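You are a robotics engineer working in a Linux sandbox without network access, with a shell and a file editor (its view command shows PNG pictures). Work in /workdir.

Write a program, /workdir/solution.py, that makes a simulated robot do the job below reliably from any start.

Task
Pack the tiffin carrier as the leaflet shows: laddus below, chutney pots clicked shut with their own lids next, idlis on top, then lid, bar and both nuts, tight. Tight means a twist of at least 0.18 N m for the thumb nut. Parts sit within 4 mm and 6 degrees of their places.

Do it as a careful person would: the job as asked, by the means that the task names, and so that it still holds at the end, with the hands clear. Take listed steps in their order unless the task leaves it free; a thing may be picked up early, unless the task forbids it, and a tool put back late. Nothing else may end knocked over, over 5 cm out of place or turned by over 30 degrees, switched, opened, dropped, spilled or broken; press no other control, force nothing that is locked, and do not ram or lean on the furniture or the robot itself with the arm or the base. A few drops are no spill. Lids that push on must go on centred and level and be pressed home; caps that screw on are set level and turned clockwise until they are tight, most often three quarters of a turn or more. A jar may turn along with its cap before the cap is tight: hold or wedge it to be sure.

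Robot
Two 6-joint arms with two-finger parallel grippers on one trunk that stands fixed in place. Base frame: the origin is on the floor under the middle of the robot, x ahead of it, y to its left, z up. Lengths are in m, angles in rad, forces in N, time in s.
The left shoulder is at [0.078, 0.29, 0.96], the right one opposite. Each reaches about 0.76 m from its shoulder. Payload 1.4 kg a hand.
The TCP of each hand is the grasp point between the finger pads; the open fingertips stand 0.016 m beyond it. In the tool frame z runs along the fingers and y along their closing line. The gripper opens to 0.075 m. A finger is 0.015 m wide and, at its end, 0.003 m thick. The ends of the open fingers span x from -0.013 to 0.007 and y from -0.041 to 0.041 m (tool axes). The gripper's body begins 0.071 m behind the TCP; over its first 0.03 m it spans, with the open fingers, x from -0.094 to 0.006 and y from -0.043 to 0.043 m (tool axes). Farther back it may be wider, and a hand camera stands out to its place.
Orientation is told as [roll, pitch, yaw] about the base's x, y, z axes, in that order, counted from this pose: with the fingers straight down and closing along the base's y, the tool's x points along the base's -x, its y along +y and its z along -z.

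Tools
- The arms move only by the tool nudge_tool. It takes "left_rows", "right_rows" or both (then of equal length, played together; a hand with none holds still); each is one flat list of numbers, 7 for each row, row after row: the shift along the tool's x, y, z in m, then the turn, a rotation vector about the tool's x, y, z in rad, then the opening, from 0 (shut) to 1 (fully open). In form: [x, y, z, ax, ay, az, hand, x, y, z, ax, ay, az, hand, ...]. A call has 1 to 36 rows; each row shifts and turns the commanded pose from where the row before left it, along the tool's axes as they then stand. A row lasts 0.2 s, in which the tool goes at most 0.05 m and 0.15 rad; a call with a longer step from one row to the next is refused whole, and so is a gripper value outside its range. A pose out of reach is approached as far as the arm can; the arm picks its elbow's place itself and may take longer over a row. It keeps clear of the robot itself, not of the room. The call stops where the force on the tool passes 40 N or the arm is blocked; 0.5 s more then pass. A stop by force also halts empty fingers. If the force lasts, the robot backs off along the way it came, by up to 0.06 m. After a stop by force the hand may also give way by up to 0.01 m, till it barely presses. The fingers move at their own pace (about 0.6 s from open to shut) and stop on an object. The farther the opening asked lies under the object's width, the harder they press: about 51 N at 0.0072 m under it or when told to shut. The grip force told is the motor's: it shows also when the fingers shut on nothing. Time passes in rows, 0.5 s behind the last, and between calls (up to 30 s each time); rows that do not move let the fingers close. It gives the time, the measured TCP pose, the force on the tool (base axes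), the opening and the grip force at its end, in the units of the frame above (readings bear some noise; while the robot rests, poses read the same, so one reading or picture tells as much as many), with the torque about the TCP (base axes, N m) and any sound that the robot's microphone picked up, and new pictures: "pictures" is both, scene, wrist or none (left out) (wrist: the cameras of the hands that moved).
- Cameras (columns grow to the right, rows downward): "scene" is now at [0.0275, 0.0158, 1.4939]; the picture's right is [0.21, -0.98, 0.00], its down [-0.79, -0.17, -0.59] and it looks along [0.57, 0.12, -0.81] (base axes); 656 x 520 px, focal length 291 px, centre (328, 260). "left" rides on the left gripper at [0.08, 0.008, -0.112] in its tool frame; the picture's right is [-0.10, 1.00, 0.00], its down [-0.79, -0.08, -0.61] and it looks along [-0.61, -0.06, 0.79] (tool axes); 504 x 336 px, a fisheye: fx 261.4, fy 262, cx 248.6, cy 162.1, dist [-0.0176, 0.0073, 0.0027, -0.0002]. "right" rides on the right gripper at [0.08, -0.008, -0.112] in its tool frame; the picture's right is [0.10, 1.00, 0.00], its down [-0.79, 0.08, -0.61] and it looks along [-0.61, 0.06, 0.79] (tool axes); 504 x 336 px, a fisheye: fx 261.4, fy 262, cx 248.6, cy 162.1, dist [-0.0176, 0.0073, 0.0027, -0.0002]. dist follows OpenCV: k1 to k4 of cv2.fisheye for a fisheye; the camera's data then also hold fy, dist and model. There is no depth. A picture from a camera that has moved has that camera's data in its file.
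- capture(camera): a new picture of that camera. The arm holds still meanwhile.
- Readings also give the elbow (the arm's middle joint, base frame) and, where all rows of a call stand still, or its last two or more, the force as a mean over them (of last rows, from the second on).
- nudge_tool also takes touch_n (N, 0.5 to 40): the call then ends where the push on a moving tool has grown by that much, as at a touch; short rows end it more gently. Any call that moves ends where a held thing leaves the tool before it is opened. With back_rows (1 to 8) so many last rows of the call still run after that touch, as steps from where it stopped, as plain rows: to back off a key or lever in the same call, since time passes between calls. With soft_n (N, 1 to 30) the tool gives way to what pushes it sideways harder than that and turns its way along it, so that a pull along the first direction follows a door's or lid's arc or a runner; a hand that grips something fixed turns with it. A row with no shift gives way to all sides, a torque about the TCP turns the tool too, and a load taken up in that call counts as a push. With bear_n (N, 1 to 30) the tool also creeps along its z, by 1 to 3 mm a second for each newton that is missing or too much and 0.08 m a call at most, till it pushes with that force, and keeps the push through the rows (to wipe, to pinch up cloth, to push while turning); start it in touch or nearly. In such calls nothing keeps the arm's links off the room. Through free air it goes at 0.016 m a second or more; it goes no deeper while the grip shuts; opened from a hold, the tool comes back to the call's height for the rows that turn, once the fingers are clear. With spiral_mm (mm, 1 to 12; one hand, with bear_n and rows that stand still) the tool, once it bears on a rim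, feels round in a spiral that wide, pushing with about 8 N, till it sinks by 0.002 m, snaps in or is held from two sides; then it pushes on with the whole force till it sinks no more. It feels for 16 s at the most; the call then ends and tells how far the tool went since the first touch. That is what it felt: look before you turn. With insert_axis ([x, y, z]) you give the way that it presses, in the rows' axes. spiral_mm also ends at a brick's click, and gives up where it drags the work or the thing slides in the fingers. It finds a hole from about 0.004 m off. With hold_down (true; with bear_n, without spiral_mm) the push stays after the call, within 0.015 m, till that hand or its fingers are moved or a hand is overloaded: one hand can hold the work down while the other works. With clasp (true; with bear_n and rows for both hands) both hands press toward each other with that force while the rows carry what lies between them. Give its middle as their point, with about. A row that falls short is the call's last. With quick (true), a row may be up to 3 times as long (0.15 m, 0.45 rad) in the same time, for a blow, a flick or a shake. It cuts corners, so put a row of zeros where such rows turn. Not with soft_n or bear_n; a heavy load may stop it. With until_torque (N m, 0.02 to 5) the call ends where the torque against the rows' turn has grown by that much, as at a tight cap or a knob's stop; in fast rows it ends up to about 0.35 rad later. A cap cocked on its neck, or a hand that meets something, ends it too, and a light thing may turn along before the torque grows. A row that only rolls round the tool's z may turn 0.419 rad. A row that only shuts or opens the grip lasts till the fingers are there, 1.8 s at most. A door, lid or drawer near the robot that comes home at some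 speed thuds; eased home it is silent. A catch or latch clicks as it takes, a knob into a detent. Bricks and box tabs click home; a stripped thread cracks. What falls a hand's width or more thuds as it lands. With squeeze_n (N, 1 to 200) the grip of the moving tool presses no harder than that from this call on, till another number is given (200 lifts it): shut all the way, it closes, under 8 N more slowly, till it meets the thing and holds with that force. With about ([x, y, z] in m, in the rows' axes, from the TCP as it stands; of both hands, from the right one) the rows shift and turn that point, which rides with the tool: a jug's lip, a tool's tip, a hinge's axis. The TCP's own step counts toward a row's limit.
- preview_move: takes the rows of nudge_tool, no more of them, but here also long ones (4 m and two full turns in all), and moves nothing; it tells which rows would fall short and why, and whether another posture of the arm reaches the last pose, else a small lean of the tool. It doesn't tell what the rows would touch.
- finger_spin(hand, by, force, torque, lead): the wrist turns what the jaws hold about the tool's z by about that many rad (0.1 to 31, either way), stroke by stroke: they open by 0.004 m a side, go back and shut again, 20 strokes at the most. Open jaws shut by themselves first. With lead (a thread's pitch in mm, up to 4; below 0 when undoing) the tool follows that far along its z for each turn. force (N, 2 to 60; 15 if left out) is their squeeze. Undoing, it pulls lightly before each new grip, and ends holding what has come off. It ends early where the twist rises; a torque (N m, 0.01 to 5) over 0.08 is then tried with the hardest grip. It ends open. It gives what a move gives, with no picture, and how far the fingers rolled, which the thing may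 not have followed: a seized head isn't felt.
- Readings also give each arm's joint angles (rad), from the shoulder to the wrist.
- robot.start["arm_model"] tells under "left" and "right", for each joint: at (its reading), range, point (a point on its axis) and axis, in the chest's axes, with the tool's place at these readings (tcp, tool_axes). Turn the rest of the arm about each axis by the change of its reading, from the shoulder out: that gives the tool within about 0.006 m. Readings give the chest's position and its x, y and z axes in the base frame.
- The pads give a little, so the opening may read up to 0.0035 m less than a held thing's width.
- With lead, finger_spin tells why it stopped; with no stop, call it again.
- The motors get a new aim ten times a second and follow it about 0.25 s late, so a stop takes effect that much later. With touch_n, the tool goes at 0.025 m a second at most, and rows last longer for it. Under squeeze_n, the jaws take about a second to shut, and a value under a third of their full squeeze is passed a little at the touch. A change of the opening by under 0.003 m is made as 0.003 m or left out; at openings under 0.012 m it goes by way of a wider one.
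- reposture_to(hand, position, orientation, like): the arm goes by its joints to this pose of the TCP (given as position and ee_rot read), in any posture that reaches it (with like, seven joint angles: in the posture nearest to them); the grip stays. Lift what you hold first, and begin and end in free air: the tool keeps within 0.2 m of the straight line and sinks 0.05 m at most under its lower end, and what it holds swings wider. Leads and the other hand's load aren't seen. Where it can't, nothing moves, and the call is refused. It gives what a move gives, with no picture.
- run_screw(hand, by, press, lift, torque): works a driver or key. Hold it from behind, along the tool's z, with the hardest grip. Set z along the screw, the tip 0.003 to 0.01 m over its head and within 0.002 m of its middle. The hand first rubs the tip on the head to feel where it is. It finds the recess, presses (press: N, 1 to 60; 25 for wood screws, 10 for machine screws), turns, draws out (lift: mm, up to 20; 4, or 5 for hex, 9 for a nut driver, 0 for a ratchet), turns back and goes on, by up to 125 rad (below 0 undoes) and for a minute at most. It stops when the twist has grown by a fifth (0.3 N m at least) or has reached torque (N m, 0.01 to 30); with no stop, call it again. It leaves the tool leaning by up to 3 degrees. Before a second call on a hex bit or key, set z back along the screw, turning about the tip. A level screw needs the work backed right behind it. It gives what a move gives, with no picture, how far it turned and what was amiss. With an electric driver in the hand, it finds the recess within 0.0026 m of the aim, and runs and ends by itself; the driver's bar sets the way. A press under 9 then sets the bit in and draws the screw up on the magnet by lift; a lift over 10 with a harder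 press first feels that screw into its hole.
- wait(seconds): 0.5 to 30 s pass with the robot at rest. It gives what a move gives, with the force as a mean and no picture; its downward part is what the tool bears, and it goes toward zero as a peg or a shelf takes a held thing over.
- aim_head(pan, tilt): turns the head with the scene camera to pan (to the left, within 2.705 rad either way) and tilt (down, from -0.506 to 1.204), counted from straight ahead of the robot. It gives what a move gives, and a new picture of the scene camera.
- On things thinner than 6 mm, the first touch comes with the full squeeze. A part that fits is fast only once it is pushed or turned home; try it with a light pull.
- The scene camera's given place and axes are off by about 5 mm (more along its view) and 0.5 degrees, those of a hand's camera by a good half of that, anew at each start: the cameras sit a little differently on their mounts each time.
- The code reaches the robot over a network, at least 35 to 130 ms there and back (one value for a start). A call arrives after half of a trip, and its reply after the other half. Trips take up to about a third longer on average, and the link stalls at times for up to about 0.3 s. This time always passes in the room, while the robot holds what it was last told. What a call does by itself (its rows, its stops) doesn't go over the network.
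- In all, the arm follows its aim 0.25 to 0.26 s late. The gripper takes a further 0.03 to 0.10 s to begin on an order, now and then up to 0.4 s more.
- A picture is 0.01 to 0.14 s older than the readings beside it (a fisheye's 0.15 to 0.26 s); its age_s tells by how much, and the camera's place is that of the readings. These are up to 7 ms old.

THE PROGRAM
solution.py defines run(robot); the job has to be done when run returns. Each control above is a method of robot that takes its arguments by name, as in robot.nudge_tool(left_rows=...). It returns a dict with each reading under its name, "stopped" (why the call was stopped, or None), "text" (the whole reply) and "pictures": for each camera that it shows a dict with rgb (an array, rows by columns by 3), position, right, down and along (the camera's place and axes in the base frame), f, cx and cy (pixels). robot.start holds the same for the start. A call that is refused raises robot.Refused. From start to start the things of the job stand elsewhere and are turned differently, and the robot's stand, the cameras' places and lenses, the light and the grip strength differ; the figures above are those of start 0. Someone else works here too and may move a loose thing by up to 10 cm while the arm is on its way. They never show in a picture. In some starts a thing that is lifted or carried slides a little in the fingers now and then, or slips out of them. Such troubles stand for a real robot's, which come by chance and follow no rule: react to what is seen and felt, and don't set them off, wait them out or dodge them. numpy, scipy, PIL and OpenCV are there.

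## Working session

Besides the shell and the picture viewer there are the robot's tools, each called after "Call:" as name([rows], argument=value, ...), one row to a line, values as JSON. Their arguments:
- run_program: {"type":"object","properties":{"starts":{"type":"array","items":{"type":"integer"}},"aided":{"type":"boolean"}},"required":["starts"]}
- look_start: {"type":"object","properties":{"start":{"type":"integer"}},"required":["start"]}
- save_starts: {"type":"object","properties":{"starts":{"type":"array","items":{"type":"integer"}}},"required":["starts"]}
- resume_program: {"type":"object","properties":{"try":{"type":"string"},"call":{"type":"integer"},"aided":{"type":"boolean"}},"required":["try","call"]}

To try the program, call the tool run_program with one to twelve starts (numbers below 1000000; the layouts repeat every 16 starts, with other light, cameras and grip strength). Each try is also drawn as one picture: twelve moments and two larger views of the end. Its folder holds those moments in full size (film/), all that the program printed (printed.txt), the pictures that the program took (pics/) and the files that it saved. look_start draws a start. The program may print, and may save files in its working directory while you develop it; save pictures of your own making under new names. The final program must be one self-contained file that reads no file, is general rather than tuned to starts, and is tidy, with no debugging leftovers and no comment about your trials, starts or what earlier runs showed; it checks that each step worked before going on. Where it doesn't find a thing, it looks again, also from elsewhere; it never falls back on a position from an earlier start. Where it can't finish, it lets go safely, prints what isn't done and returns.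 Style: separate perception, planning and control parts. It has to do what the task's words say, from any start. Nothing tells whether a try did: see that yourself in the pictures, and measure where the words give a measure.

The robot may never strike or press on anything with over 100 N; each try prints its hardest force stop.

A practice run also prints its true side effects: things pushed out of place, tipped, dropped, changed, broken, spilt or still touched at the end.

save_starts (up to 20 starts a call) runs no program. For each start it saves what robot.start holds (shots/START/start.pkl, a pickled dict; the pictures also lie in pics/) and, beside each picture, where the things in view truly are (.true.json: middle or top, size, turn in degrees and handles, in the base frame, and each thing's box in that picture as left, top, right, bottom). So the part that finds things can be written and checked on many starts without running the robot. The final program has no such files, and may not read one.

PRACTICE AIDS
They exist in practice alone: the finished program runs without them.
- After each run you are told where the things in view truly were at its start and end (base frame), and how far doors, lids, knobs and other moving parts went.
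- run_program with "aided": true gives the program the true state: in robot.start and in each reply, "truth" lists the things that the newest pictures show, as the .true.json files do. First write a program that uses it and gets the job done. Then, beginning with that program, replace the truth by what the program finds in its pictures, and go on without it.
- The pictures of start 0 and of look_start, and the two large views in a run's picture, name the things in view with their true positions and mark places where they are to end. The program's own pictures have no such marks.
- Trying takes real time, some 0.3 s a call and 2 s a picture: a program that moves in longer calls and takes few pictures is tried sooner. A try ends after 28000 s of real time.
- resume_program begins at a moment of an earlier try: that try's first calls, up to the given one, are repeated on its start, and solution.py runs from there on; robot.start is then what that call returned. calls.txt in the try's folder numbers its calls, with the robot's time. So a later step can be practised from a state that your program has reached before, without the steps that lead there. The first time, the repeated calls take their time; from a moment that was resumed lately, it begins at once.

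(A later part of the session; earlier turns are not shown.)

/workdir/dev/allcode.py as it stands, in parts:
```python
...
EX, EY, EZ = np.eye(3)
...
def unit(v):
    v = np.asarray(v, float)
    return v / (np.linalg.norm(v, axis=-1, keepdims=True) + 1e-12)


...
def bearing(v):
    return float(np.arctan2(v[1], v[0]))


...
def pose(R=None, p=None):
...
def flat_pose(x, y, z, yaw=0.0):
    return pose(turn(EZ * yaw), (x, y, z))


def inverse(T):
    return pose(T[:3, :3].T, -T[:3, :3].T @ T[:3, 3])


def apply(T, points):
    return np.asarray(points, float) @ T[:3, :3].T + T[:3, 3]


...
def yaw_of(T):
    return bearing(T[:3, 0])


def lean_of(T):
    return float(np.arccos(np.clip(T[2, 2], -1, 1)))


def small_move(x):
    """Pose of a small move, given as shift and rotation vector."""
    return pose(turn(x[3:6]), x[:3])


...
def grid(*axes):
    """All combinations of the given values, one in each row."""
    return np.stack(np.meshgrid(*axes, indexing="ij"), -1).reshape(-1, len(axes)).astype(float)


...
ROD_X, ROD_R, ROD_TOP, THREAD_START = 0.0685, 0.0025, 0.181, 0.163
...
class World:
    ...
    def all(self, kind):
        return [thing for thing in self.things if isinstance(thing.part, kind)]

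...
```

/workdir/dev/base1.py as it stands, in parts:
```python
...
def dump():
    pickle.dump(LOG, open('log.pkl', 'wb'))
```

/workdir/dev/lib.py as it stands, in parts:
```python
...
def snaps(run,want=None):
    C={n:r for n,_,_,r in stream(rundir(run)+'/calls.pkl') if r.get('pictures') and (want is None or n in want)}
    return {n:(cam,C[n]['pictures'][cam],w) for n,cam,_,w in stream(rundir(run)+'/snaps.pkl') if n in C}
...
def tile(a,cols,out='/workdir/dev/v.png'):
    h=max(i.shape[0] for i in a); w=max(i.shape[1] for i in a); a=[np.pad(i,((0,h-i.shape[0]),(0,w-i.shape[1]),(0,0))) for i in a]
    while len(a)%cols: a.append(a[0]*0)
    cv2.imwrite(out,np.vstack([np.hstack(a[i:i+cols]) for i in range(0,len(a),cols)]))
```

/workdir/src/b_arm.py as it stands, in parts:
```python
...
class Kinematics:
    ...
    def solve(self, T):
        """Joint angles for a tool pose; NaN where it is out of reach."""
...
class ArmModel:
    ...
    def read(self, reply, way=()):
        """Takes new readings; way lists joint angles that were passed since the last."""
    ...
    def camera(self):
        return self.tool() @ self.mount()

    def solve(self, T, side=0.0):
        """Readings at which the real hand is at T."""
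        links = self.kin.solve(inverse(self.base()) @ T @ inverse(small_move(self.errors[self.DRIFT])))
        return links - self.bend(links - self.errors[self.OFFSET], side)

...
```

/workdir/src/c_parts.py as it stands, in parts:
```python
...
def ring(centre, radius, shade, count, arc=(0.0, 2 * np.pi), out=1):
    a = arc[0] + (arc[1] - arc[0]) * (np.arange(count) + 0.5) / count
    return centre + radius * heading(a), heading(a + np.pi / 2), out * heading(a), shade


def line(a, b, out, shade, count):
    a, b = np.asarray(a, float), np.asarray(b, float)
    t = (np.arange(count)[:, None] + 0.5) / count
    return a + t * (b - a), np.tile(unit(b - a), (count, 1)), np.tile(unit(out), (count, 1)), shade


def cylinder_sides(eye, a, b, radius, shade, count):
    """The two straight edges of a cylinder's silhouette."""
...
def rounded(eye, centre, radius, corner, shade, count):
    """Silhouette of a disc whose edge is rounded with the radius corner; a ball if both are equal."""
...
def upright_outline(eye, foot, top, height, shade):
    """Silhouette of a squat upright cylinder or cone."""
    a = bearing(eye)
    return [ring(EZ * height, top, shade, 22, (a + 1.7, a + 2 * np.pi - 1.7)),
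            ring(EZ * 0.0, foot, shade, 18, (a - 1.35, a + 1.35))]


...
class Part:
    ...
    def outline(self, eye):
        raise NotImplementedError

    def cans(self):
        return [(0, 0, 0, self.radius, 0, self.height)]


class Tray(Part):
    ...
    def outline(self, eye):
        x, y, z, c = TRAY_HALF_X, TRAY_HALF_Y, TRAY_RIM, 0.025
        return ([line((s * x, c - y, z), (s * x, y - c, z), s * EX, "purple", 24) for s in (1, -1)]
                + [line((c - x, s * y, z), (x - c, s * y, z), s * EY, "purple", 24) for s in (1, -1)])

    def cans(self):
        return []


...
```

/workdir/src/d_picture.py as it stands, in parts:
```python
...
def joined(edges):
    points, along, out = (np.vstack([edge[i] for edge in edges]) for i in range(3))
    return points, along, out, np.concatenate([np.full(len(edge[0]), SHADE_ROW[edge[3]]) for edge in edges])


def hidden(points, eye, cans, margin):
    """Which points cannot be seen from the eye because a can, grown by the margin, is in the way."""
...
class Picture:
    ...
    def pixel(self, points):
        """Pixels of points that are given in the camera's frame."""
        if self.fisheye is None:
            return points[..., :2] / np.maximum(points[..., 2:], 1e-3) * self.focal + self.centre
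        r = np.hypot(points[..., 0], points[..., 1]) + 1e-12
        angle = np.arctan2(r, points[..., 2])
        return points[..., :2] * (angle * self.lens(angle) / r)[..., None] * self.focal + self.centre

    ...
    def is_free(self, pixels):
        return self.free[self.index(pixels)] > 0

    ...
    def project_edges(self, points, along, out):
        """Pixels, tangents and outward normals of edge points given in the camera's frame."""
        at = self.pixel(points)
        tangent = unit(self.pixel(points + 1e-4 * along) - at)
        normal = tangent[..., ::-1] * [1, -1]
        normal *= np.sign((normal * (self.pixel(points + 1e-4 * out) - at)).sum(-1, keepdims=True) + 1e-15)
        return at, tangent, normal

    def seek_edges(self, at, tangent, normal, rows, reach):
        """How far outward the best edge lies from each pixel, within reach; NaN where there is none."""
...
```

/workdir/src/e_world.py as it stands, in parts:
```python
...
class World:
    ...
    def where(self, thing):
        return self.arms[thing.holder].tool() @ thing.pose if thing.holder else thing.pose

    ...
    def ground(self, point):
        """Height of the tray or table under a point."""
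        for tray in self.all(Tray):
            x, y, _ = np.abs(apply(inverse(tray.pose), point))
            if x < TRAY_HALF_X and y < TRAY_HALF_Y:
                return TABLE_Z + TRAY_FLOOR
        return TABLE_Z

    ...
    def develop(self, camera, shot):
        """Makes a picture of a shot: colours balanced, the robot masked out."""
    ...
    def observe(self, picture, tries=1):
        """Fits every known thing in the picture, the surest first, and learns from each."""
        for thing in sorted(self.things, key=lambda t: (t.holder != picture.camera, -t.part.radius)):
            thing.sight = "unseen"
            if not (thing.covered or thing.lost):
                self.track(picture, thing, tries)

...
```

View /workdir/dev/v.png

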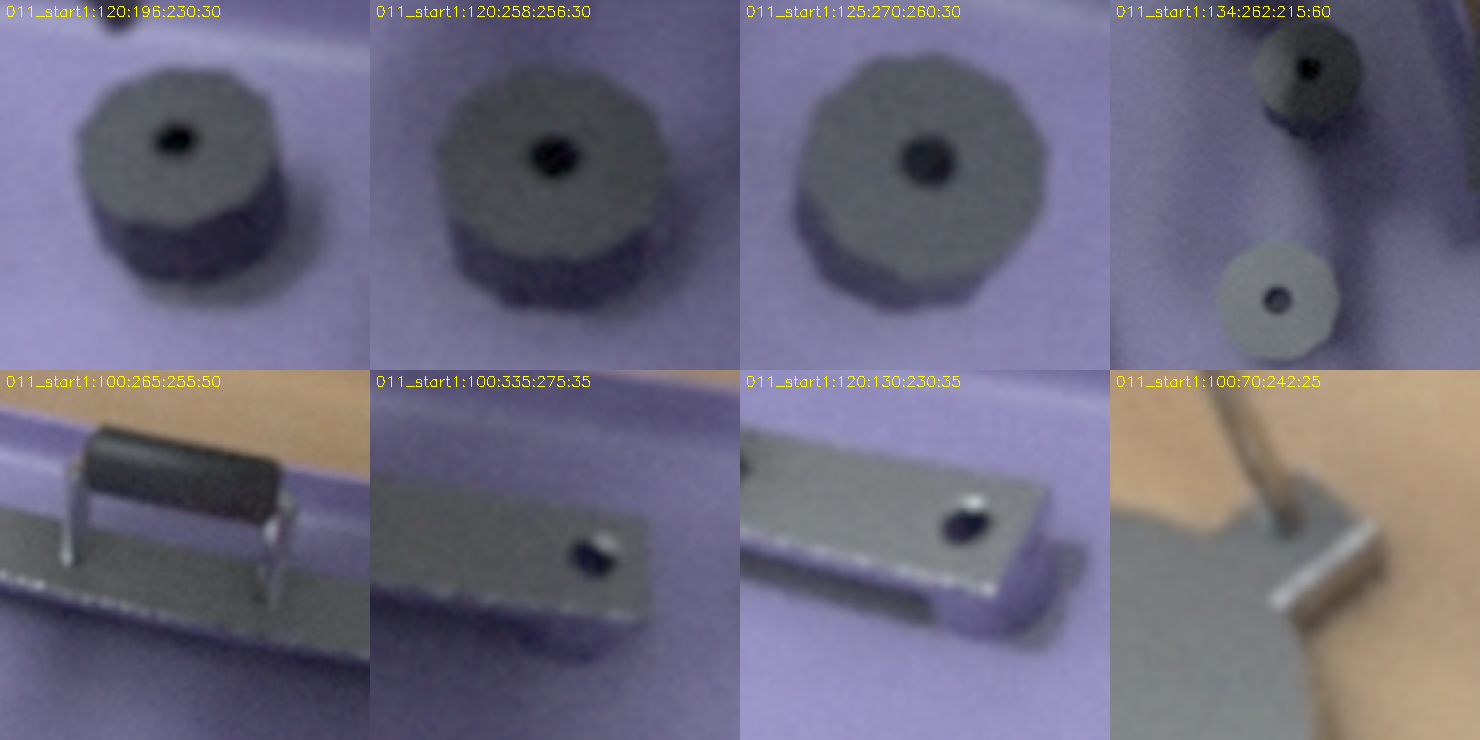

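```bash
cd /workdir && cat > dev/dims.py <<'E'
exec(open('/workdir/dev/lib.py').read())
from scipy.optimize import least_squares
import os
def load(runs):
    f='/tmp/pics_%s.pkl'%'_'.join(runs)
    if os.path.exists(f): return pickle.load(open(f,'rb'))
    out=[]
    for run in runs:
        for n,(cam,shot,w) in snaps(run).items():
            if cam=='scene' or len(w.things)<8: continue
            p=w.develop(cam,shot); w.observe(p); out.append((run,n,p,w))
    pickle.dump(out,open(f,'wb')); return out
def fit(data,kind,outline,names,x0,maxd=.3,free=(0,1,5),show=True,reaches=(6,4,3,2,2)):
    obs=[]; poses={}
    for run,n,p,w in data:
        for t in w.all(kind):
            T=w.where(t); C=w.camera(p)
            if np.linalg.norm(C[:3,3]-T[:3,3])>maxd: continue
            obs.append((run,n,p,w,t,T,C))
    x=np.array(x0,float)/1e3; d=np.zeros((len(obs),6)); 
    spread=np.array([.002,.002,.0005,.003,.003,.03 if obs[0][4].part.period else 1e-4])
    for reach in reaches:
        rows=[]; H=np.zeros((len(x),len(x))); g=np.zeros(len(x)); keep=[]; stats=[]
        for i,(run,n,p,w,t,T0,C) in enumerate(obs):
            T0=flat_pose(*T0[:2,3],w.ground(T0[:3,3]) if lean_of(T0)<.05 and T0[2,3]<.75 else T0[2,3],yaw_of(T0))
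            T=T0@small_move(d[i]); eye=apply(inverse(T),C[:3,3]); edges=outline(eye,*x); X,D,O,r=joined(edges); M=inverse(C)@T
            grp=np.concatenate([np.full(len(e[0]),k) for k,e in enumerate(edges)])
            seen=apply(M,X); at,ta,no=p.project_edges(seen,D@M[:3,:3].T,O@M[:3,:3].T)
            ok=p.is_free(at)&(seen[:,2]>.02)&~hidden(apply(T,X)+.0015*EZ,C[:3,3],w.cans([t]),.001)
            if ok.sum()<12: keep.append(None); continue
            off=p.seek_edges(at,ta,no,r,reach); stats+= [(k,abs(o)<.8) for k,o in zip(grp[ok],off[ok])]; ok&=~np.isnan(off)
            if ok.sum()<8: keep.append(None); continue
            def px(dd,xx):
                TT=T0@small_move(dd); return ((p.pixel(apply(inverse(C)@TT,joined(outline(eye,*xx))[0]))-at)*no).sum(1)[ok]
            Jd=np.array([px(d[i]+1e-5*e,x) for e in np.eye(6)]).T/1e-5; Jx=np.array([px(d[i],x+1e-5*e) for e in np.eye(len(x))]).T/1e-5
            o=off[ok]; wt=1/(1+(o/(reach*.5))**2)**2/.5**2
            A=Jd.T@(Jd*wt[:,None])+np.diag(spread**-2.); B=Jd.T@(Jx*wt[:,None]); b=Jd.T@(o*wt)-d[i]/spread**2
            H+=Jx.T@(Jx*wt[:,None])-B.T@np.linalg.solve(A,B); g+=Jx.T@(o*wt)-B.T@np.linalg.solve(A,b); keep.append((A,B,b))
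        H+=np.eye(len(x))/.003**2; dx=np.linalg.solve(H,g); x+=dx
        for i,k in enumerate(keep):
            if k: d[i]+=np.linalg.solve(k[0],k[2]-k[1]@dx)
    sd=np.sqrt(np.diag(np.linalg.inv(H))); stats=np.array(stats)
    print(kind.__name__,sum(k is not None for k in keep),'views:',' '.join('%s=%.2f(%.2f)'%(a,b*1e3,c*1e3) for a,b,c in zip(names.split(),x,sd)))
    print('   share by edge',[int(100*stats[stats[:,0]==k,1].mean()) for k in np.unique(stats[:,0])])
    return x
if __name__=='__main__':
    data=load(['011_start1','011_start11','011_start6'])
    def nut(eye,r,h,b,rf):
        a=bearing(eye); return [ring(EZ*h,r,'steel',22,(a+1.5,a+2*np.pi-1.5)),ring(EZ*h,r,'steel',12,(a-1.5,a+1.5)),ring(EZ*h,b,'dark',10),ring(EZ*0.,rf,'dark',14,(a-1.2,a+1.2))]
    fit(data,Nut,nut,'r h bore foot',[12,12,3,12],.26)
    def bar(eye,x,y,z,hx,hr,gr,gz):
        e=[line((-x,s*y,z),(x,s*y,z),s*EY,'steel',24) for s in (1,-1)]+[line((s*x,-y,z),(s*x,y,z),s*EX,'steel',8) for s in (1,-1)]
        e+=[ring(np.array([s*hx,0,z]),hr,'dark',10) for s in (1,-1)]
        e+=cylinder_sides(eye,np.array([-.015,0,gz]),np.array([.015,0,gz]),gr,'dark',10)
        return e
    fit(data,Bar,bar,'x y top holex holer gripr gripz',[79.5,11,16,68.5,3.5,7,48],.3)
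    def frame(eye,R,h,lx,ly,lh,rx,rr,top):
        e=[ring(EZ*h,R,'steel',30,(a+.3,a+np.pi-.3)) for a in (0.,np.pi)]
        for s in (1,-1):
            e.append(line((s*lx,-.007,lh),(s*lx,.007,lh),s*EX,'steel',5))
            e+=[line((s*.063,t*ly,lh),(s*.076,t*ly,lh),t*EY,'steel',5) for t in (1,-1)]
            foot,far=s*rx*EX,bearing(s*ROD_X*EX-eye)
            e+=cylinder_sides(eye,foot+EZ*.165,foot+EZ*.179,rr,'steel',8); e.append(ring(foot+EZ*top,rr,'steel',4,(far-.8,far+.8)))
        return e
    fit(data,Frame,frame,'R h lugx lugy lugh rodx rodr top',[60,4,79,10,5,68.5,2.5,181],.42)
    def idli(eye,r,z,c): return [rounded(eye,EZ*z,r,c,'pale',32)]
    fit(data,Idli,idli,'r zmid corner',[19.2,11.5,10],.28)
    def laddu(eye,r,z): return [rounded(eye,EZ*z,r,r,'orange',32)]
    fit(data,Laddu,laddu,'r zmid',[17.2,19],.28)
    class RedCap: pass
    for col in ('red','green'):
        sub=[]
        for run,n,p,w in data:
            import copy; w2=copy.copy(w); w2.all=lambda kind,w=w,col=col:[t for t in World.all(w,kind) if kind in (Tray,Part) or t.part.colour==col]; sub.append((run,n,p,w2))
        fit(sub,Cap,lambda eye,f,t,h:upright_outline(eye,f,t,h,col),'foot top h',[24.5,24.5,9.3],.28)
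        fit(sub,Pot,lambda eye,f,t,h:upright_outline(eye,f,t,h,col),'foot top h',[20.5,21.6,26.6],.28)
E
time python3 dev/dims.py
```

```text
Nut 20 views: r=12.91(0.03) h=13.90(0.14) bore=2.92(0.03) foot=12.67(0.09)
   share by edge [83, 43, 83, 64]
Bar 24 views: x=78.18(0.19) y=10.58(0.03) top=15.81(0.39) holex=68.28(0.17) holer=3.60(0.03) gripr=7.11(0.03) gripz=47.79(0.32)
   share by edge [90, 78, 99, 90, 94, 91, 98, 96]
Frame 47 views: R=60.94(0.07) h=6.48(0.29) lugx=79.54(0.10) lugy=12.08(0.03) lugh=5.29(0.29) rodx=69.41(0.11) rodr=2.89(0.01) top=180.23(0.15)
   share by edge [93, 95, 90, 93, 86, 59, 64, 49, 94, 95, 92, 69, 67, 61]
Idli 62 views: r=19.36(0.04) zmid=10.01(0.33) corner=14.93(0.20)
   share by edge [78]
Laddu 37 views: r=17.04(0.04) zmid=18.64(0.42)
   share by edge [99]
Cap 22 views: foot=23.60(0.10) top=24.33(0.08) h=10.43(0.21)
   share by edge [98, 49]
Pot 17 views: foot=20.71(0.09) top=21.59(0.08) h=26.22(0.18)
   share by edge [99, 94]
Cap 23 views: foot=24.13(0.08) top=24.48(0.07) h=10.42(0.19)
   share by edge [98, 66]
Pot 15 views: foot=20.69(0.13) top=21.43(0.10) h=26.66(0.21)
   share by edge [97, 89]
real	0m28.439s
user	0m40.831s
sys	0m3.378s
```

```bash
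cd /workdir && python3 - <<'E'
import json,glob
seen={}
for f in sorted(glob.glob('shots/*/pics/*.true.json')):
    d=json.load(open(f))
    for t in (d if isinstance(d,list) else d.get('things',d)):
        n=t['name'] if isinstance(t,dict) else t
        seen.setdefault(n,[]).append(t)
for n,v in seen.items():
    print(n,len(v)); print('   ',v[0]); print('   ',v[-1])
E
```

```text
tiffin frame 48
    {'name': 'tiffin frame', 'centre': [0.545, 0.167, 0.831], 'size': [0.158, 0.12, 0.181], 'yaw': -90.0, 'tilt': 0, 'foot_top_z': [0.74, 0.921], 'box': [230, 135, 319, 243]}
    {'name': 'tiffin frame', 'centre': [0.498, 0.151, 0.831], 'size': [0.158, 0.12, 0.181], 'yaw': 89.0, 'tilt': 0, 'foot_top_z': [0.74, 0.921], 'box': [313, 207, 372, 259]}
divided tin 96
    {'name': 'divided tin', 'centre': [0.475, 0.415, 0.768], 'size': [0.155, 0.117, 0.048], 'yaw': -49.0, 'tilt': 0, 'foot_top_z': [0.744, 0.792], 'box': [369, 95, 440, 163]}
    {'name': 'divided tin', 'centre': [0.52, 0.375, 0.768], 'size': [0.155, 0.117, 0.048], 'yaw': -50.0, 'tilt': 0, 'foot_top_z': [0.744, 0.792], 'box': [243, 191, 284, 231]}
pot tin 48
    {'name': 'pot tin', 'centre': [0.625, 0.561, 0.768], 'size': [0.155, 0.117, 0.048], 'yaw': -39.0, 'tilt': 0, 'foot_top_z': [0.744, 0.792], 'box': [410, 156, 462, 207]}
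    {'name': 'pot tin', 'centre': [0.526, 0.519, 0.768], 'size': [0.155, 0.117, 0.048], 'yaw': -42.0, 'tilt': 0, 'foot_top_z': [0.744, 0.792], 'box': [201, 180, 251, 217]}
tiffin lid 48
    {'name': 'tiffin lid', 'centre': [0.473, 0.559, 0.753], 'size': [0.155, 0.116, 0.019], 'yaw': -41.0, 'tilt': 0, 'foot_top_z': [0.744, 0.763], 'box': [422, 89, 478, 149]}
    {'name': 'tiffin lid', 'centre': [0.374, 0.526, 0.753], 'size': [0.155, 0.116, 0.019], 'yaw': -44.0, 'tilt': 0, 'foot_top_z': [0.744, 0.763], 'box': [184, 224, 230, 258]}
laddu 192
    {'name': 'laddu', 'centre': [0.437, -0.033, 0.763], 'size': [0.035, 0.035, 0.035], 'yaw': -95.0, 'tilt': 0, 'foot_top_z': [0.746, 0.781], 'box': [145, 120, 165, 140]}
    {'name': 'laddu', 'centre': [0.328, -0.279, 0.763], 'size': [0.035, 0.035, 0.035], 'yaw': -89.0, 'tilt': 0, 'foot_top_z': [0.746, 0.781], 'box': [485, 334, 502, 349]}
idli 192
    {'name': 'idli', 'centre': [0.51, -0.04, 0.755], 'size': [0.038, 0.038, 0.023], 'yaw': -95.0, 'tilt': 0, 'foot_top_z': [0.744, 0.767]}
    {'name': 'idli', 'centre': [0.401, -0.277, 0.755], 'size': [0.038, 0.038, 0.023], 'yaw': -89.0, 'tilt': 0, 'foot_top_z': [0.744, 0.767], 'box': [487, 307, 502, 322]}
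chutney pot 96
    {'name': 'chutney pot', 'centre': [0.583, -0.046, 0.757], 'size': [0.043, 0.043, 0.027], 'yaw': -95.0, 'tilt': 0, 'foot_top_z': [0.744, 0.771]}
    {'name': 'chutney pot', 'centre': [0.474, -0.276, 0.757], 'size': [0.043, 0.043, 0.027], 'yaw': -89.0, 'tilt': 0, 'foot_top_z': [0.744, 0.771]}
carrying bar 48
    {'name': 'carrying bar', 'centre': [0.65, -0.11, 0.772], 'size': [0.159, 0.022, 0.055], 'yaw': -95.0, 'tilt': 0, 'foot_top_z': [0.744, 0.799], 'box': [183, 202, 189, 213]}
    {'name': 'carrying bar', 'centre': [0.544, -0.116, 0.772], 'size': [0.159, 0.022, 0.055], 'yaw': -89.0, 'tilt': 0, 'foot_top_z': [0.744, 0.799], 'box': [407, 240, 448, 257]}
```

```bash
cd /workdir && cat > /tmp/a.py <<'E'
exec(open('/workdir/dev/dims.py').read().split("if __name__")[0])
data=load(['011_start1','011_start11','011_start6'])
ims=[]
for run,n,p,w in data:
    f=w.all(Frame)[0]; C=w.camera(p)
    for s in (1,-1):
        tip=apply(f.pose,[s*ROD_X,0,ROD_TOP]); d=np.linalg.norm(tip-C[:3,3]); at=p.pixel(apply(inverse(C),tip))
        if d<.17 and p.is_free(at):
            u=unit(np.cross(EZ,tip-C[:3,3])); zz=np.arange(.010,-.05,-.00015); uu=np.arange(-.012,.012,.00015)
            P=tip+zz[:,None,None]*EZ+uu[None,:,None]*u; px=np.float32(p.pixel(apply(inverse(C),P)))
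            im=cv2.remap(p.rgb,px[...,0],px[...,1],cv2.INTER_CUBIC); im=(255*(np.clip(im[...,::-1],0,255)/255)**.7).astype(np.uint8).copy()
            for k in (-.0025,.0025): cv2.line(im,(int((k+.012)/.00015),0),(int((k+.012)/.00015),50),(0,255,0),1)
            cv2.line(im,(0,66),(30,66),(0,255,0),1)
            cv2.putText(im,'%s %d %.0f'%(run[-2:],n,d*1e3),(2,390),0,.45,(0,255,255),1); ims.append(im)
print(len(ims)); tile(ims[:18],9)
E
python3 /tmp/a.py
```

```text
14
```

View /workdir/dev/v.png

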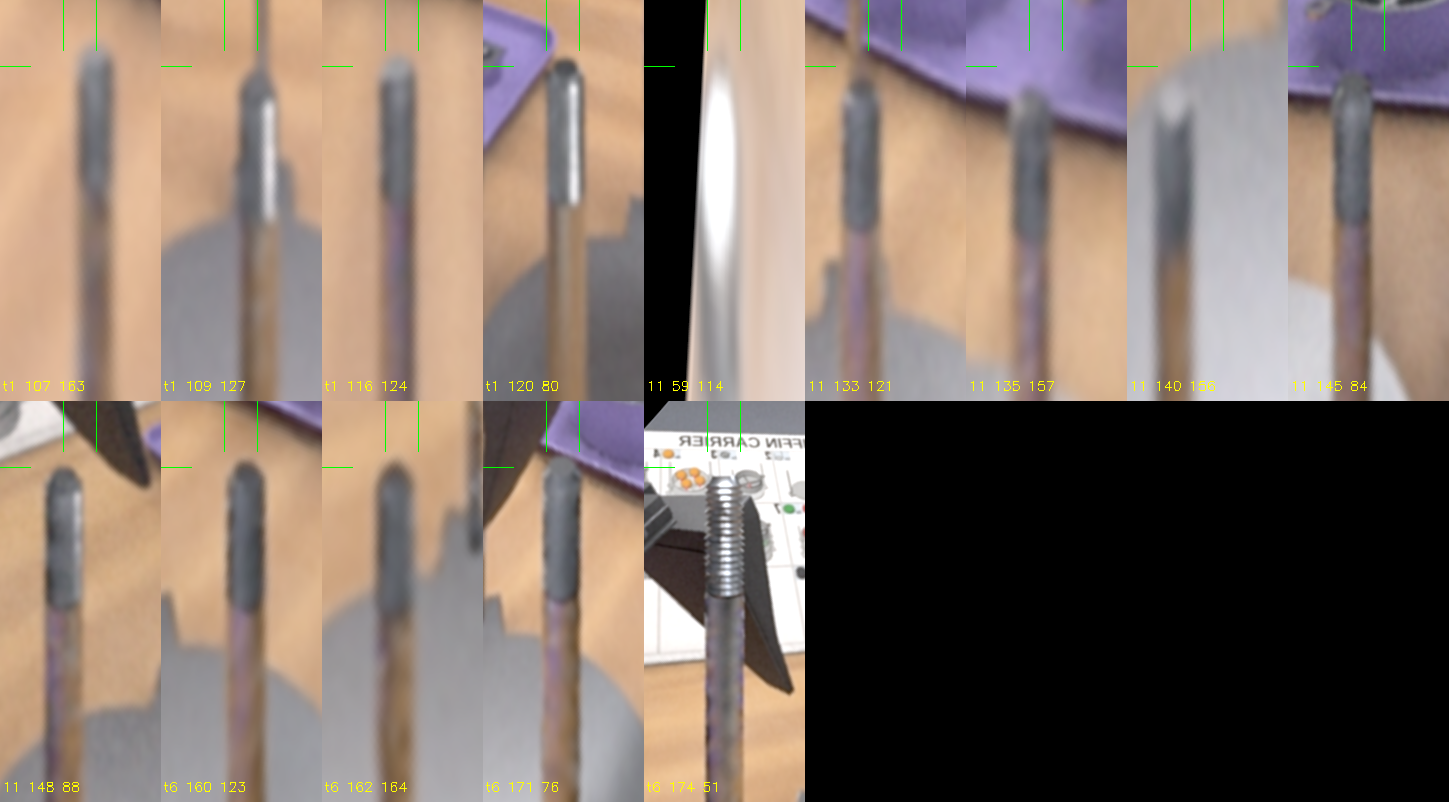

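```bash
cd /workdir && cat > /tmp/a.py <<'E'
exec(open('/workdir/dev/dims.py').read().split("if __name__")[0])
data=load(['011_start1','011_start11','011_start6'])
def frame(eye,R,h,lx,ly,lh,rr,top,ch,sr):
    e=[ring(EZ*h,R,'steel',30,(a+.3,a+np.pi-.3)) for a in (0.,np.pi)]
    for s in (1,-1):
        e.append(line((s*lx,-.007,lh),(s*lx,.007,lh),s*EX,'steel',5))
        e+=[line((s*.063,t*ly,lh),(s*.076,t*ly,lh),t*EY,'steel',5) for t in (1,-1)]
        foot,far=s*ROD_X*EX,bearing(s*ROD_X*EX-eye)
        e+=cylinder_sides(eye,foot+EZ*.164,foot+EZ*.178,rr,'steel',8); e.append(ring(foot+EZ*top,ch,'steel',4,(far-.6,far+.6)))
    return e
import dims
for run,n,p,w in data:
    if (run,n)==('011_start6',174):
        f=w.all(Frame)[0]; C=w.camera(p); print(f.pose[:3,3],C[:3,3])
        for s in (1,-1):
            tip=apply(f.pose,[s*ROD_X,0,ROD_TOP]); at=p.pixel(apply(inverse(C),tip)); print(s,at,np.linalg.norm(tip-C[:3,3]))
        raw=snaps(run,[n])[n][1]['rgb'][...,::-1]
        im=cv2.rotate(cv2.resize(np.ascontiguousarray(raw),None,fx=2.8,fy=2.8,interpolation=cv2.INTER_CUBIC),cv2.ROTATE_180); cv2.imwrite('/workdir/dev/v.png',im)
E
python3 /tmp/a.py
```

```text
[ 0.54 -0.04  0.74] [ 0.43 -0.09  0.92]
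1 [450.46 196.27] 0.18497742612186024
-1 [409.71 267.29] 0.05081041722957104
```

View /workdir/dev/v.png

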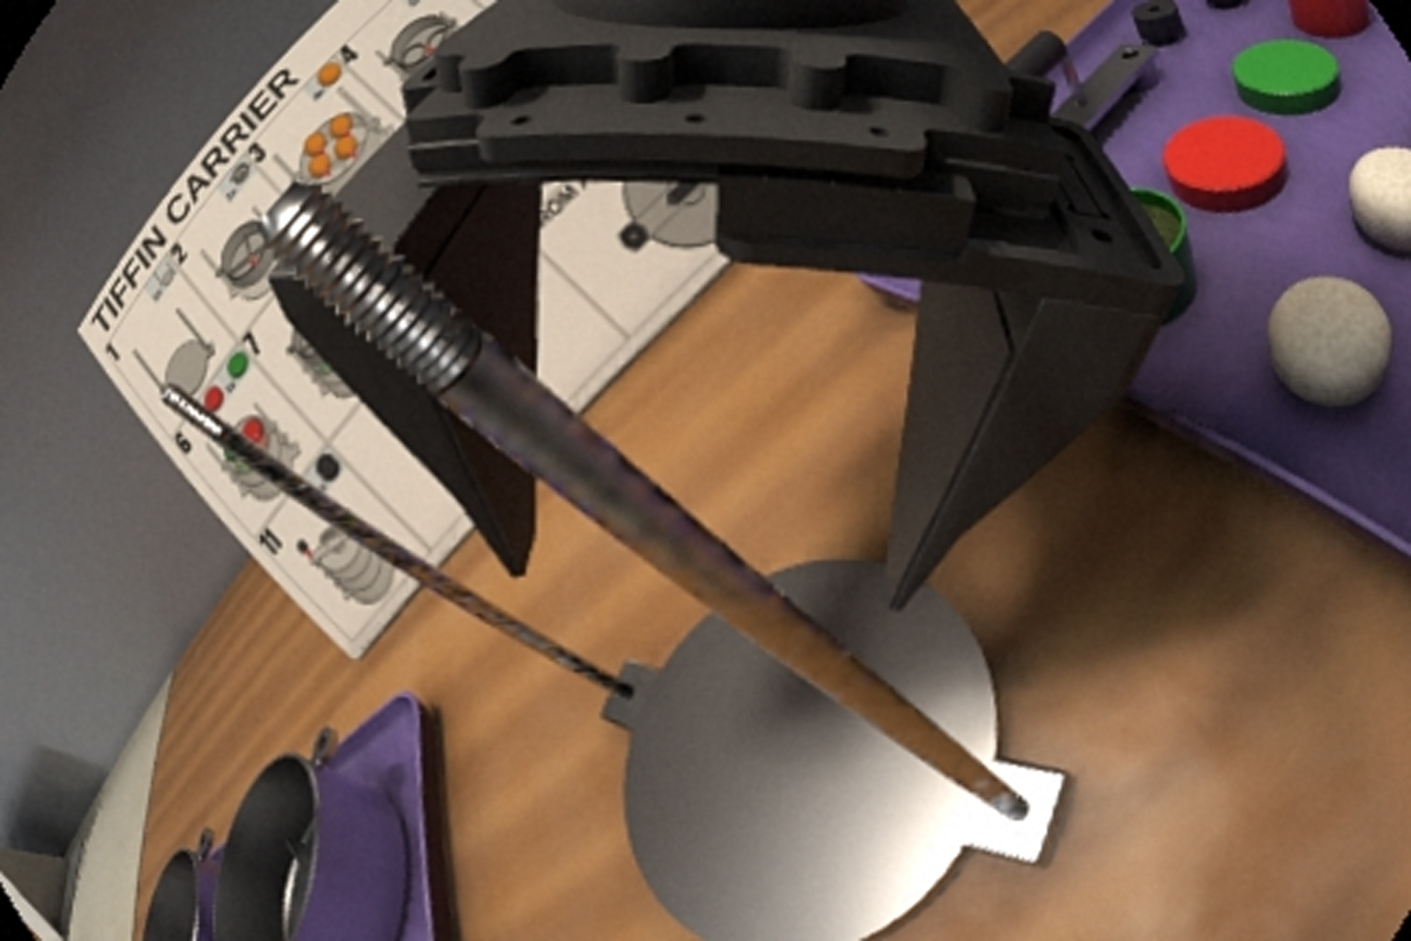

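```bash
cd /workdir
cat dev/lay.py; python3 dev/lay.py; cat dev/fake.py
```

```text
import pickle, json, numpy as np, glob
np.set_printoptions(precision=3,suppress=True,linewidth=200)
for s in range(16):
    st=pickle.load(open(f'shots/{s}/start.pkl','rb')); T={}
    for f in glob.glob(f'shots/{s}/pics/*.true.json'):
        for t in json.load(open(f))['things']: T[(t['name'],tuple(t['centre']))]=t
    o=lambda n:sorted([(*t['centre'][:2],t['yaw']) for t in T.values() if t['name']==n])
    print(s,'chest',st['chest position'],'frame',o('tiffin frame'),'div',o('divided tin'),'pot',o('pot tin'),'lid',o('tiffin lid'),'bar',o('carrying bar'),'pots',o('chutney pot'),'L',st['left_position'],'R',st['right_position'])
0 chest [0.0001, 0.0, 0.9599] frame [(0.545, 0.167, -90.0)] div [(0.475, 0.415, -49.0), (0.627, 0.417, -47.0)] pot [(0.625, 0.561, -39.0)] lid [(0.473, 0.559, -41.0)] bar [(0.65, -0.11, -95.0)] pots [(0.563, -0.261, -95.0), (0.583, -0.046, -95.0)] L [0.2993, 0.1439, 1.0276] R [0.2647, -0.053, 0.9649]
1 chest [-0.0, -0.0001, 0.9601] frame [(0.384, 0.082, -9.0)] div [(0.347, 0.379, -43.0), (0.498, 0.397, -41.0)] pot [(0.481, 0.54, -33.0)] lid [(0.33, 0.522, -35.0)] bar [(0.493, -0.122, -89.0)] pots [(0.419, -0.065, -89.0), (0.423, -0.281, -89.0)] L [0.3053, 0.1377, 0.9639] R [0.2491, -0.1041, 1.0156]
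2 chest [0.0001, -0.0002, 0.9602] frame [(0.47, 0.076, 45.0)] div [(0.424, 0.318, -50.0), (0.576, 0.318, -48.0)] pot [(0.576, 0.462, -40.0)] lid [(0.424, 0.462, -42.0)] bar [(0.607, -0.171, -81.0)] pots [(0.526, -0.125, -81.0), (0.561, -0.339, -81.0)] L [0.3223, 0.0919, 0.9648] R [0.3026, -0.1392, 0.9643]
3 chest [-0.0001, 0.0, 0.9601] frame [(0.578, -0.034, 155.0)] div [(0.449, 0.213, -51.0), (0.601, 0.209, -49.0)] pot [(0.605, 0.353, -41.0)] lid [(0.453, 0.357, -43.0)] bar [(0.589, -0.262, -89.0)] pots [(0.515, -0.206, -89.0), (0.519, -0.422, -89.0)] L [0.2726, 0.0378, 0.9665] R [0.2184, -0.5106, 0.9614]
4 chest [-0.0, 0.0, 0.9599] frame [(0.505, 0.0, -128.0)] div [(0.451, 0.237, -42.0), (0.602, 0.258, -40.0)] pot [(0.582, 0.4, -32.0)] lid [(0.431, 0.379, -34.0)] bar [(0.607, -0.249, -96.0)] pots [(0.519, -0.399, -96.0), (0.54, -0.184, -96.0)] L [0.2651, 0.0611, 1.0073] R [0.2267, -0.5015, 0.9609]
5 chest [-0.0, 0.0001, 0.9601] frame [(0.497, 0.016, 149.0)] div [(0.414, 0.25, -54.0), (0.565, 0.239, -52.0)] pot [(0.576, 0.382, -44.0)] lid [(0.424, 0.393, -46.0)] bar [(0.601, -0.214, -80.0)] pots [(0.519, -0.17, -80.0), (0.556, -0.382, -80.0)] L [0.3168, 0.0999, 0.9652] R [0.23, -0.4945, 0.9619]
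6 chest [0.0002, 0.0001, 0.9603] frame [(0.538, -0.036, 34.0)] div [(0.464, 0.215, -58.0), (0.615, 0.195, -56.0)] pot [(0.634, 0.337, -48.0)] lid [(0.484, 0.358, -50.0)] bar [(0.649, -0.271, -86.0)] pots [(0.572, -0.218, -86.0), (0.587, -0.434, -86.0)] L [0.2692, 0.0216, 0.995] R [0.2167, -0.5139, 1.0154]
7 chest [-0.0001, -0.0, 0.9599] frame [(0.482, 0.057, -87.0)] div [(0.434, 0.372, -58.0), (0.585, 0.352, -56.0)] pot [(0.604, 0.494, -48.0)] lid [(0.454, 0.515, -50.0)] bar [(0.606, -0.174, -93.0)] pots [(0.526, -0.328, -93.0), (0.536, -0.113, -93.0)] L [0.3109, 0.1186, 0.9902] R [0.3389, -0.2035, 0.965]
8 chest [-0.0, -0.0002, 0.9599] frame [(0.57, 0.011, -111.0)] div [(0.441, 0.267, -52.0), (0.593, 0.262, -50.0)] pot [(0.597, 0.406, -42.0)] lid [(0.445, 0.411, -44.0)] bar [(0.623, -0.231, -95.0)] pots [(0.537, -0.382, -95.0), (0.555, -0.167, -95.0)] L [0.3206, 0.087, 0.966] R [0.2364, -0.4904, 1.0111]
9 chest [-0.0, 0.0002, 0.9599] frame [(0.498, 0.151, 89.0)] div [(0.368, 0.382, -52.0), (0.52, 0.375, -50.0)] pot [(0.526, 0.519, -42.0)] lid [(0.374, 0.526, -44.0)] bar [(0.544, -0.116, -89.0)] pots [(0.47, -0.06, -89.0), (0.474, -0.276, -89.0)] L [0.3008, 0.1461, 1.0157] R [0.3108, -0.1178, 0.9651]
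10 chest [0.0001, -0.0001, 0.9601] frame [(0.431, 0.106, -62.0)] div [(0.387, 0.318, -49.0), (0.539, 0.322, -47.0)] pot [(0.536, 0.466, -39.0)] lid [(0.384, 0.462, -41.0)] bar [(0.557, -0.148, -86.0)] pots [(0.48, -0.095, -86.0), (0.496, -0.311, -86.0)] L [0.3115, 0.1198, 0.9907] R [0.2574, -0.4647, 0.9617]
11 chest [0.0001, -0.0, 0.9601] frame [(0.441, 0.14, -127.0)] div [(0.396, 0.367, -47.0), (0.547, 0.376, -45.0)] pot [(0.54, 0.519, -37.0)] lid [(0.388, 0.511, -39.0)] bar [(0.558, -0.125, -91.0)] pots [(0.481, -0.282, -91.0), (0.486, -0.066, -91.0)] L [0.3103, 0.126, 0.9644] R [0.3185, -0.0974, 0.9655]
12 chest [-0.0, 0.0, 0.9599] frame [(0.52, 0.136, 16.0)] div [(0.421, 0.416, -61.0), (0.57, 0.387, -59.0)] pot [(0.598, 0.528, -51.0)] lid [(0.448, 0.557, -53.0)] bar [(0.597, -0.126, -87.0)] pots [(0.521, -0.072, -87.0), (0.532, -0.287, -87.0)] L [0.2935, 0.1604, 1.0227] R [0.2576, -0.08, 0.9995]
13 chest [-0.0, -0.0001, 0.96] frame [(0.445, 0.164, 53.0)] div [(0.364, 0.404, -52.0), (0.516, 0.399, -50.0)] pot [(0.521, 0.543, -42.0)] lid [(0.369, 0.548, -44.0)] bar [(0.577, -0.072, -90.0)] pots [(0.504, -0.014, -90.0), (0.505, -0.23, -90.0)] L [0.3145, 0.2426, 0.9636] R [0.3179, -0.0967, 0.9656]
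14 chest [0.0, -0.0, 0.96] frame [(0.528, 0.015, 11.0)] div [(0.351, 0.227, -54.0), (0.503, 0.217, -52.0)] pot [(0.512, 0.361, -44.0)] lid [(0.361, 0.371, -46.0)] bar [(0.56, -0.222, -96.0)] pots [(0.471, -0.371, -96.0), (0.493, -0.157, -96.0)] L [0.2719, 0.0433, 0.9661] R [0.3246, -0.2238, 1.0089]
15 chest [-0.0001, 0.0001, 0.9598] frame [(0.444, 0.153, -6.0)] div [(0.347, 0.382, -51.0), (0.499, 0.379, -49.0)] pot [(0.501, 0.523, -41.0)] lid [(0.349, 0.526, -43.0)] bar [(0.556, -0.121, -97.0)] pots [(0.464, -0.268, -97.0), (0.491, -0.054, -97.0)] L [0.349, 0.192, 0.9649] R [0.2689, -0.0645, 0.9634]
"""Kinematic stand-in robot (no pictures) to smoke-test planning code."""
import sys; sys.path.insert(0,'/workdir/dev')
import pickle,time
from allcode import *
class Fake:
    class Refused(Exception): pass
    def __init__(s,n):
        s.start=pickle.load(open(f'/workdir/shots/{n}/start.pkl','rb')); s.r=dict(s.start); s.k={h:Kinematics(s.start,h) for h in HANDS}; s.T={h:read_pose(s.start,h) for h in HANDS}; s.n=0
    def rep(s):
        for h in HANDS:
            c=hand_coordinates(s.T[h]); s.r[h+'_position']=c[:3]; s.r[h+'_ee_rot']=c[3:]; s.r[h+'_joint angles']=np.insert(s.k[h].solve(s.T[h]),2,0)
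        s.n+=1; return dict(s.r,stopped=None,text='')
    def reposture_to(s,**k): return s.rep()
    def nudge_tool(s,**k):
        for h in HANDS:
            for r in np.reshape(k.get(h+'_rows',[]),(-1,7)): s.T[h]=s.T[h]@small_move(r); s.r[h+'_grip_width']=r[6]*.075
        return s.rep()
if __name__=='__main__':
    for n in range(16):
        f=Fake(n); j=Job(f); t=time.time()
        for h in j.hands.values(): j.park(h)
        print(n,f.n,'%.1f'%(time.time()-t),[h.arm.kin.slack(h.arm.q).round(2) for h in j.hands.values()])
```

```bash
cd /workdir && cat > /tmp/a.py <<'E'
exec(open('/workdir/dev/dims.py').read().split("if __name__")[0])
data=load(['011_start1','011_start11','011_start6'])
c=[]
for run,n,p,w in data:
    C=w.camera(p)
    for t in w.all(Tin):
        d=C[:3,3]-t.pose[:3,3]; el=np.arcsin(d[2]/np.linalg.norm(d))
        if t.sight=='seen' and np.linalg.norm(d)<.3 and el>.75 and t.share>.7:
            at=p.pixel(apply(inverse(C)@t.pose,[0,0,.03])); 
            if not p.is_free(at): continue
            h=.075*261/np.linalg.norm(d); s=150/h
            im=cv2.warpAffine((255*(np.clip(p.rgb[...,::-1],0,255)/255)**.6).astype(np.uint8),np.array([[-s,0,150+s*at[0]],[0,-s,150+s*at[1]]]),(300,300),flags=cv2.INTER_CUBIC)
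            cv2.putText(im,'%s %d %.2f'%(run[-2:],n,el),(2,290),0,.45,(0,255,255),1); c.append((np.linalg.norm(d)/el,im))
c.sort(key=lambda a:a[0]); print(len(c)); tile([a[1] for a in c[:15]],5)
E
python3 /tmp/a.py
```

```text
8
```

View /workdir/dev/v.png

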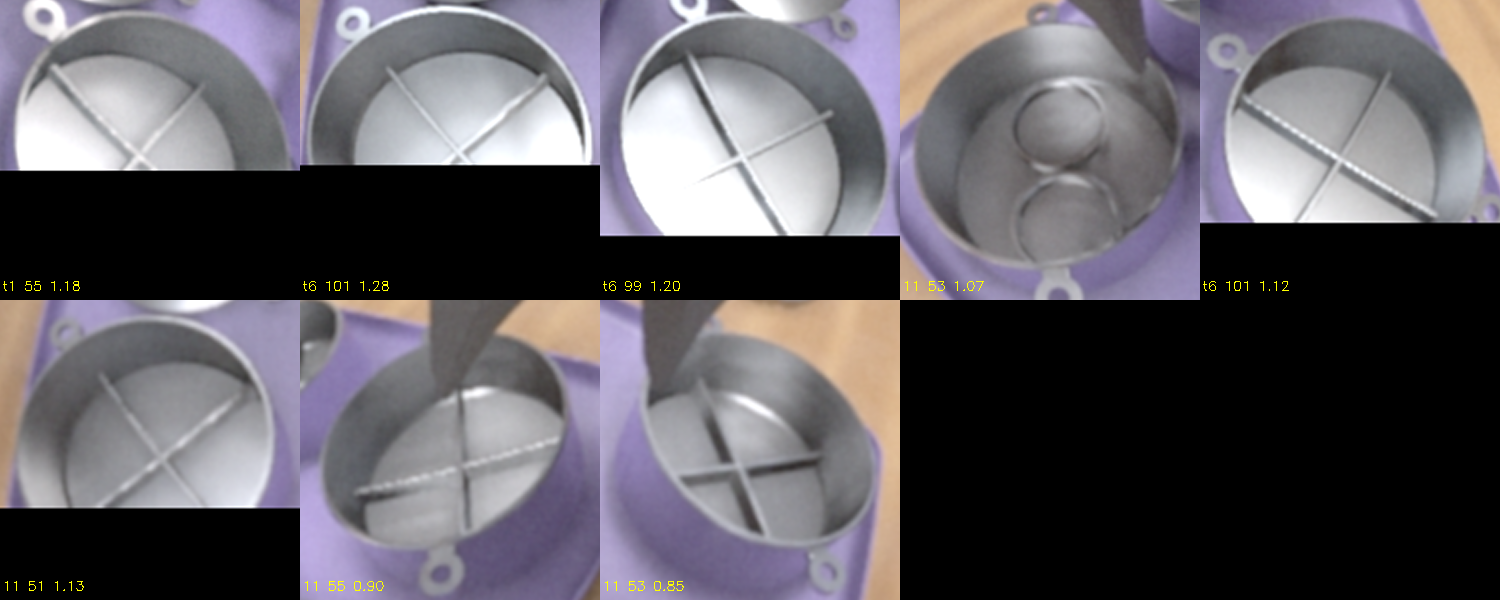

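```bash
cd /workdir && cat > /tmp/a.py <<'E'
exec(open('/workdir/dev/dims.py').read().split("if __name__")[0])
data=load(['011_start1','011_start11','011_start6'])
ims=[]
for run,n,p,w in data:
    C=w.camera(p)
    for t in w.all(Tin):
        d=C[:3,3]-t.pose[:3,3]; el=np.arcsin(d[2]/np.linalg.norm(d))
        if (run[-2:],n) in (('11',53),('11',55),('t6',101),('t6',99)) and t.sight=='seen' and el>.75 and np.linalg.norm(d)<.3 and p.is_free(p.pixel(apply(inverse(C)@t.pose,[0,0,.03]))):
            row=[]
            for z in (.003,.007,.011,.015):
                g=np.arange(-.065,.065,.0005); P=grid(g,g,[z]).reshape(len(g),len(g),3)
                px=np.float32(p.pixel(apply(inverse(C)@t.pose,P))); im=cv2.remap(p.rgb,px[...,0],px[...,1],cv2.INTER_CUBIC)
                im=(255*(np.clip(im[...,::-1],0,255)/255)**.7).astype(np.uint8).copy()
                for k in range(0,260,10): im[130,k]=im[k,130]=(0,0,255)
                for r,cx in ((.0566,0),(.023,.026),(.023,-.026)):
                    for a in np.arange(0,6.28,.3): im[int(130+(cx+r*np.cos(a))/.0005),int(130+r*np.sin(a)/.0005)]=(0,255,0)
                cv2.putText(im,'z%.0f'%(z*1e3),(2,12),0,.45,(0,255,255),1); row.append(im)
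            ims.append(row)
print(len(ims)); ims=[ims[i] for i in (0,1,2,4)] if len(ims)>4 else ims
tile([cv2.resize(i,None,fx=1,fy=1) for r in ims for i in r],4)
E
python3 /tmp/a.py
```

```text
6
```

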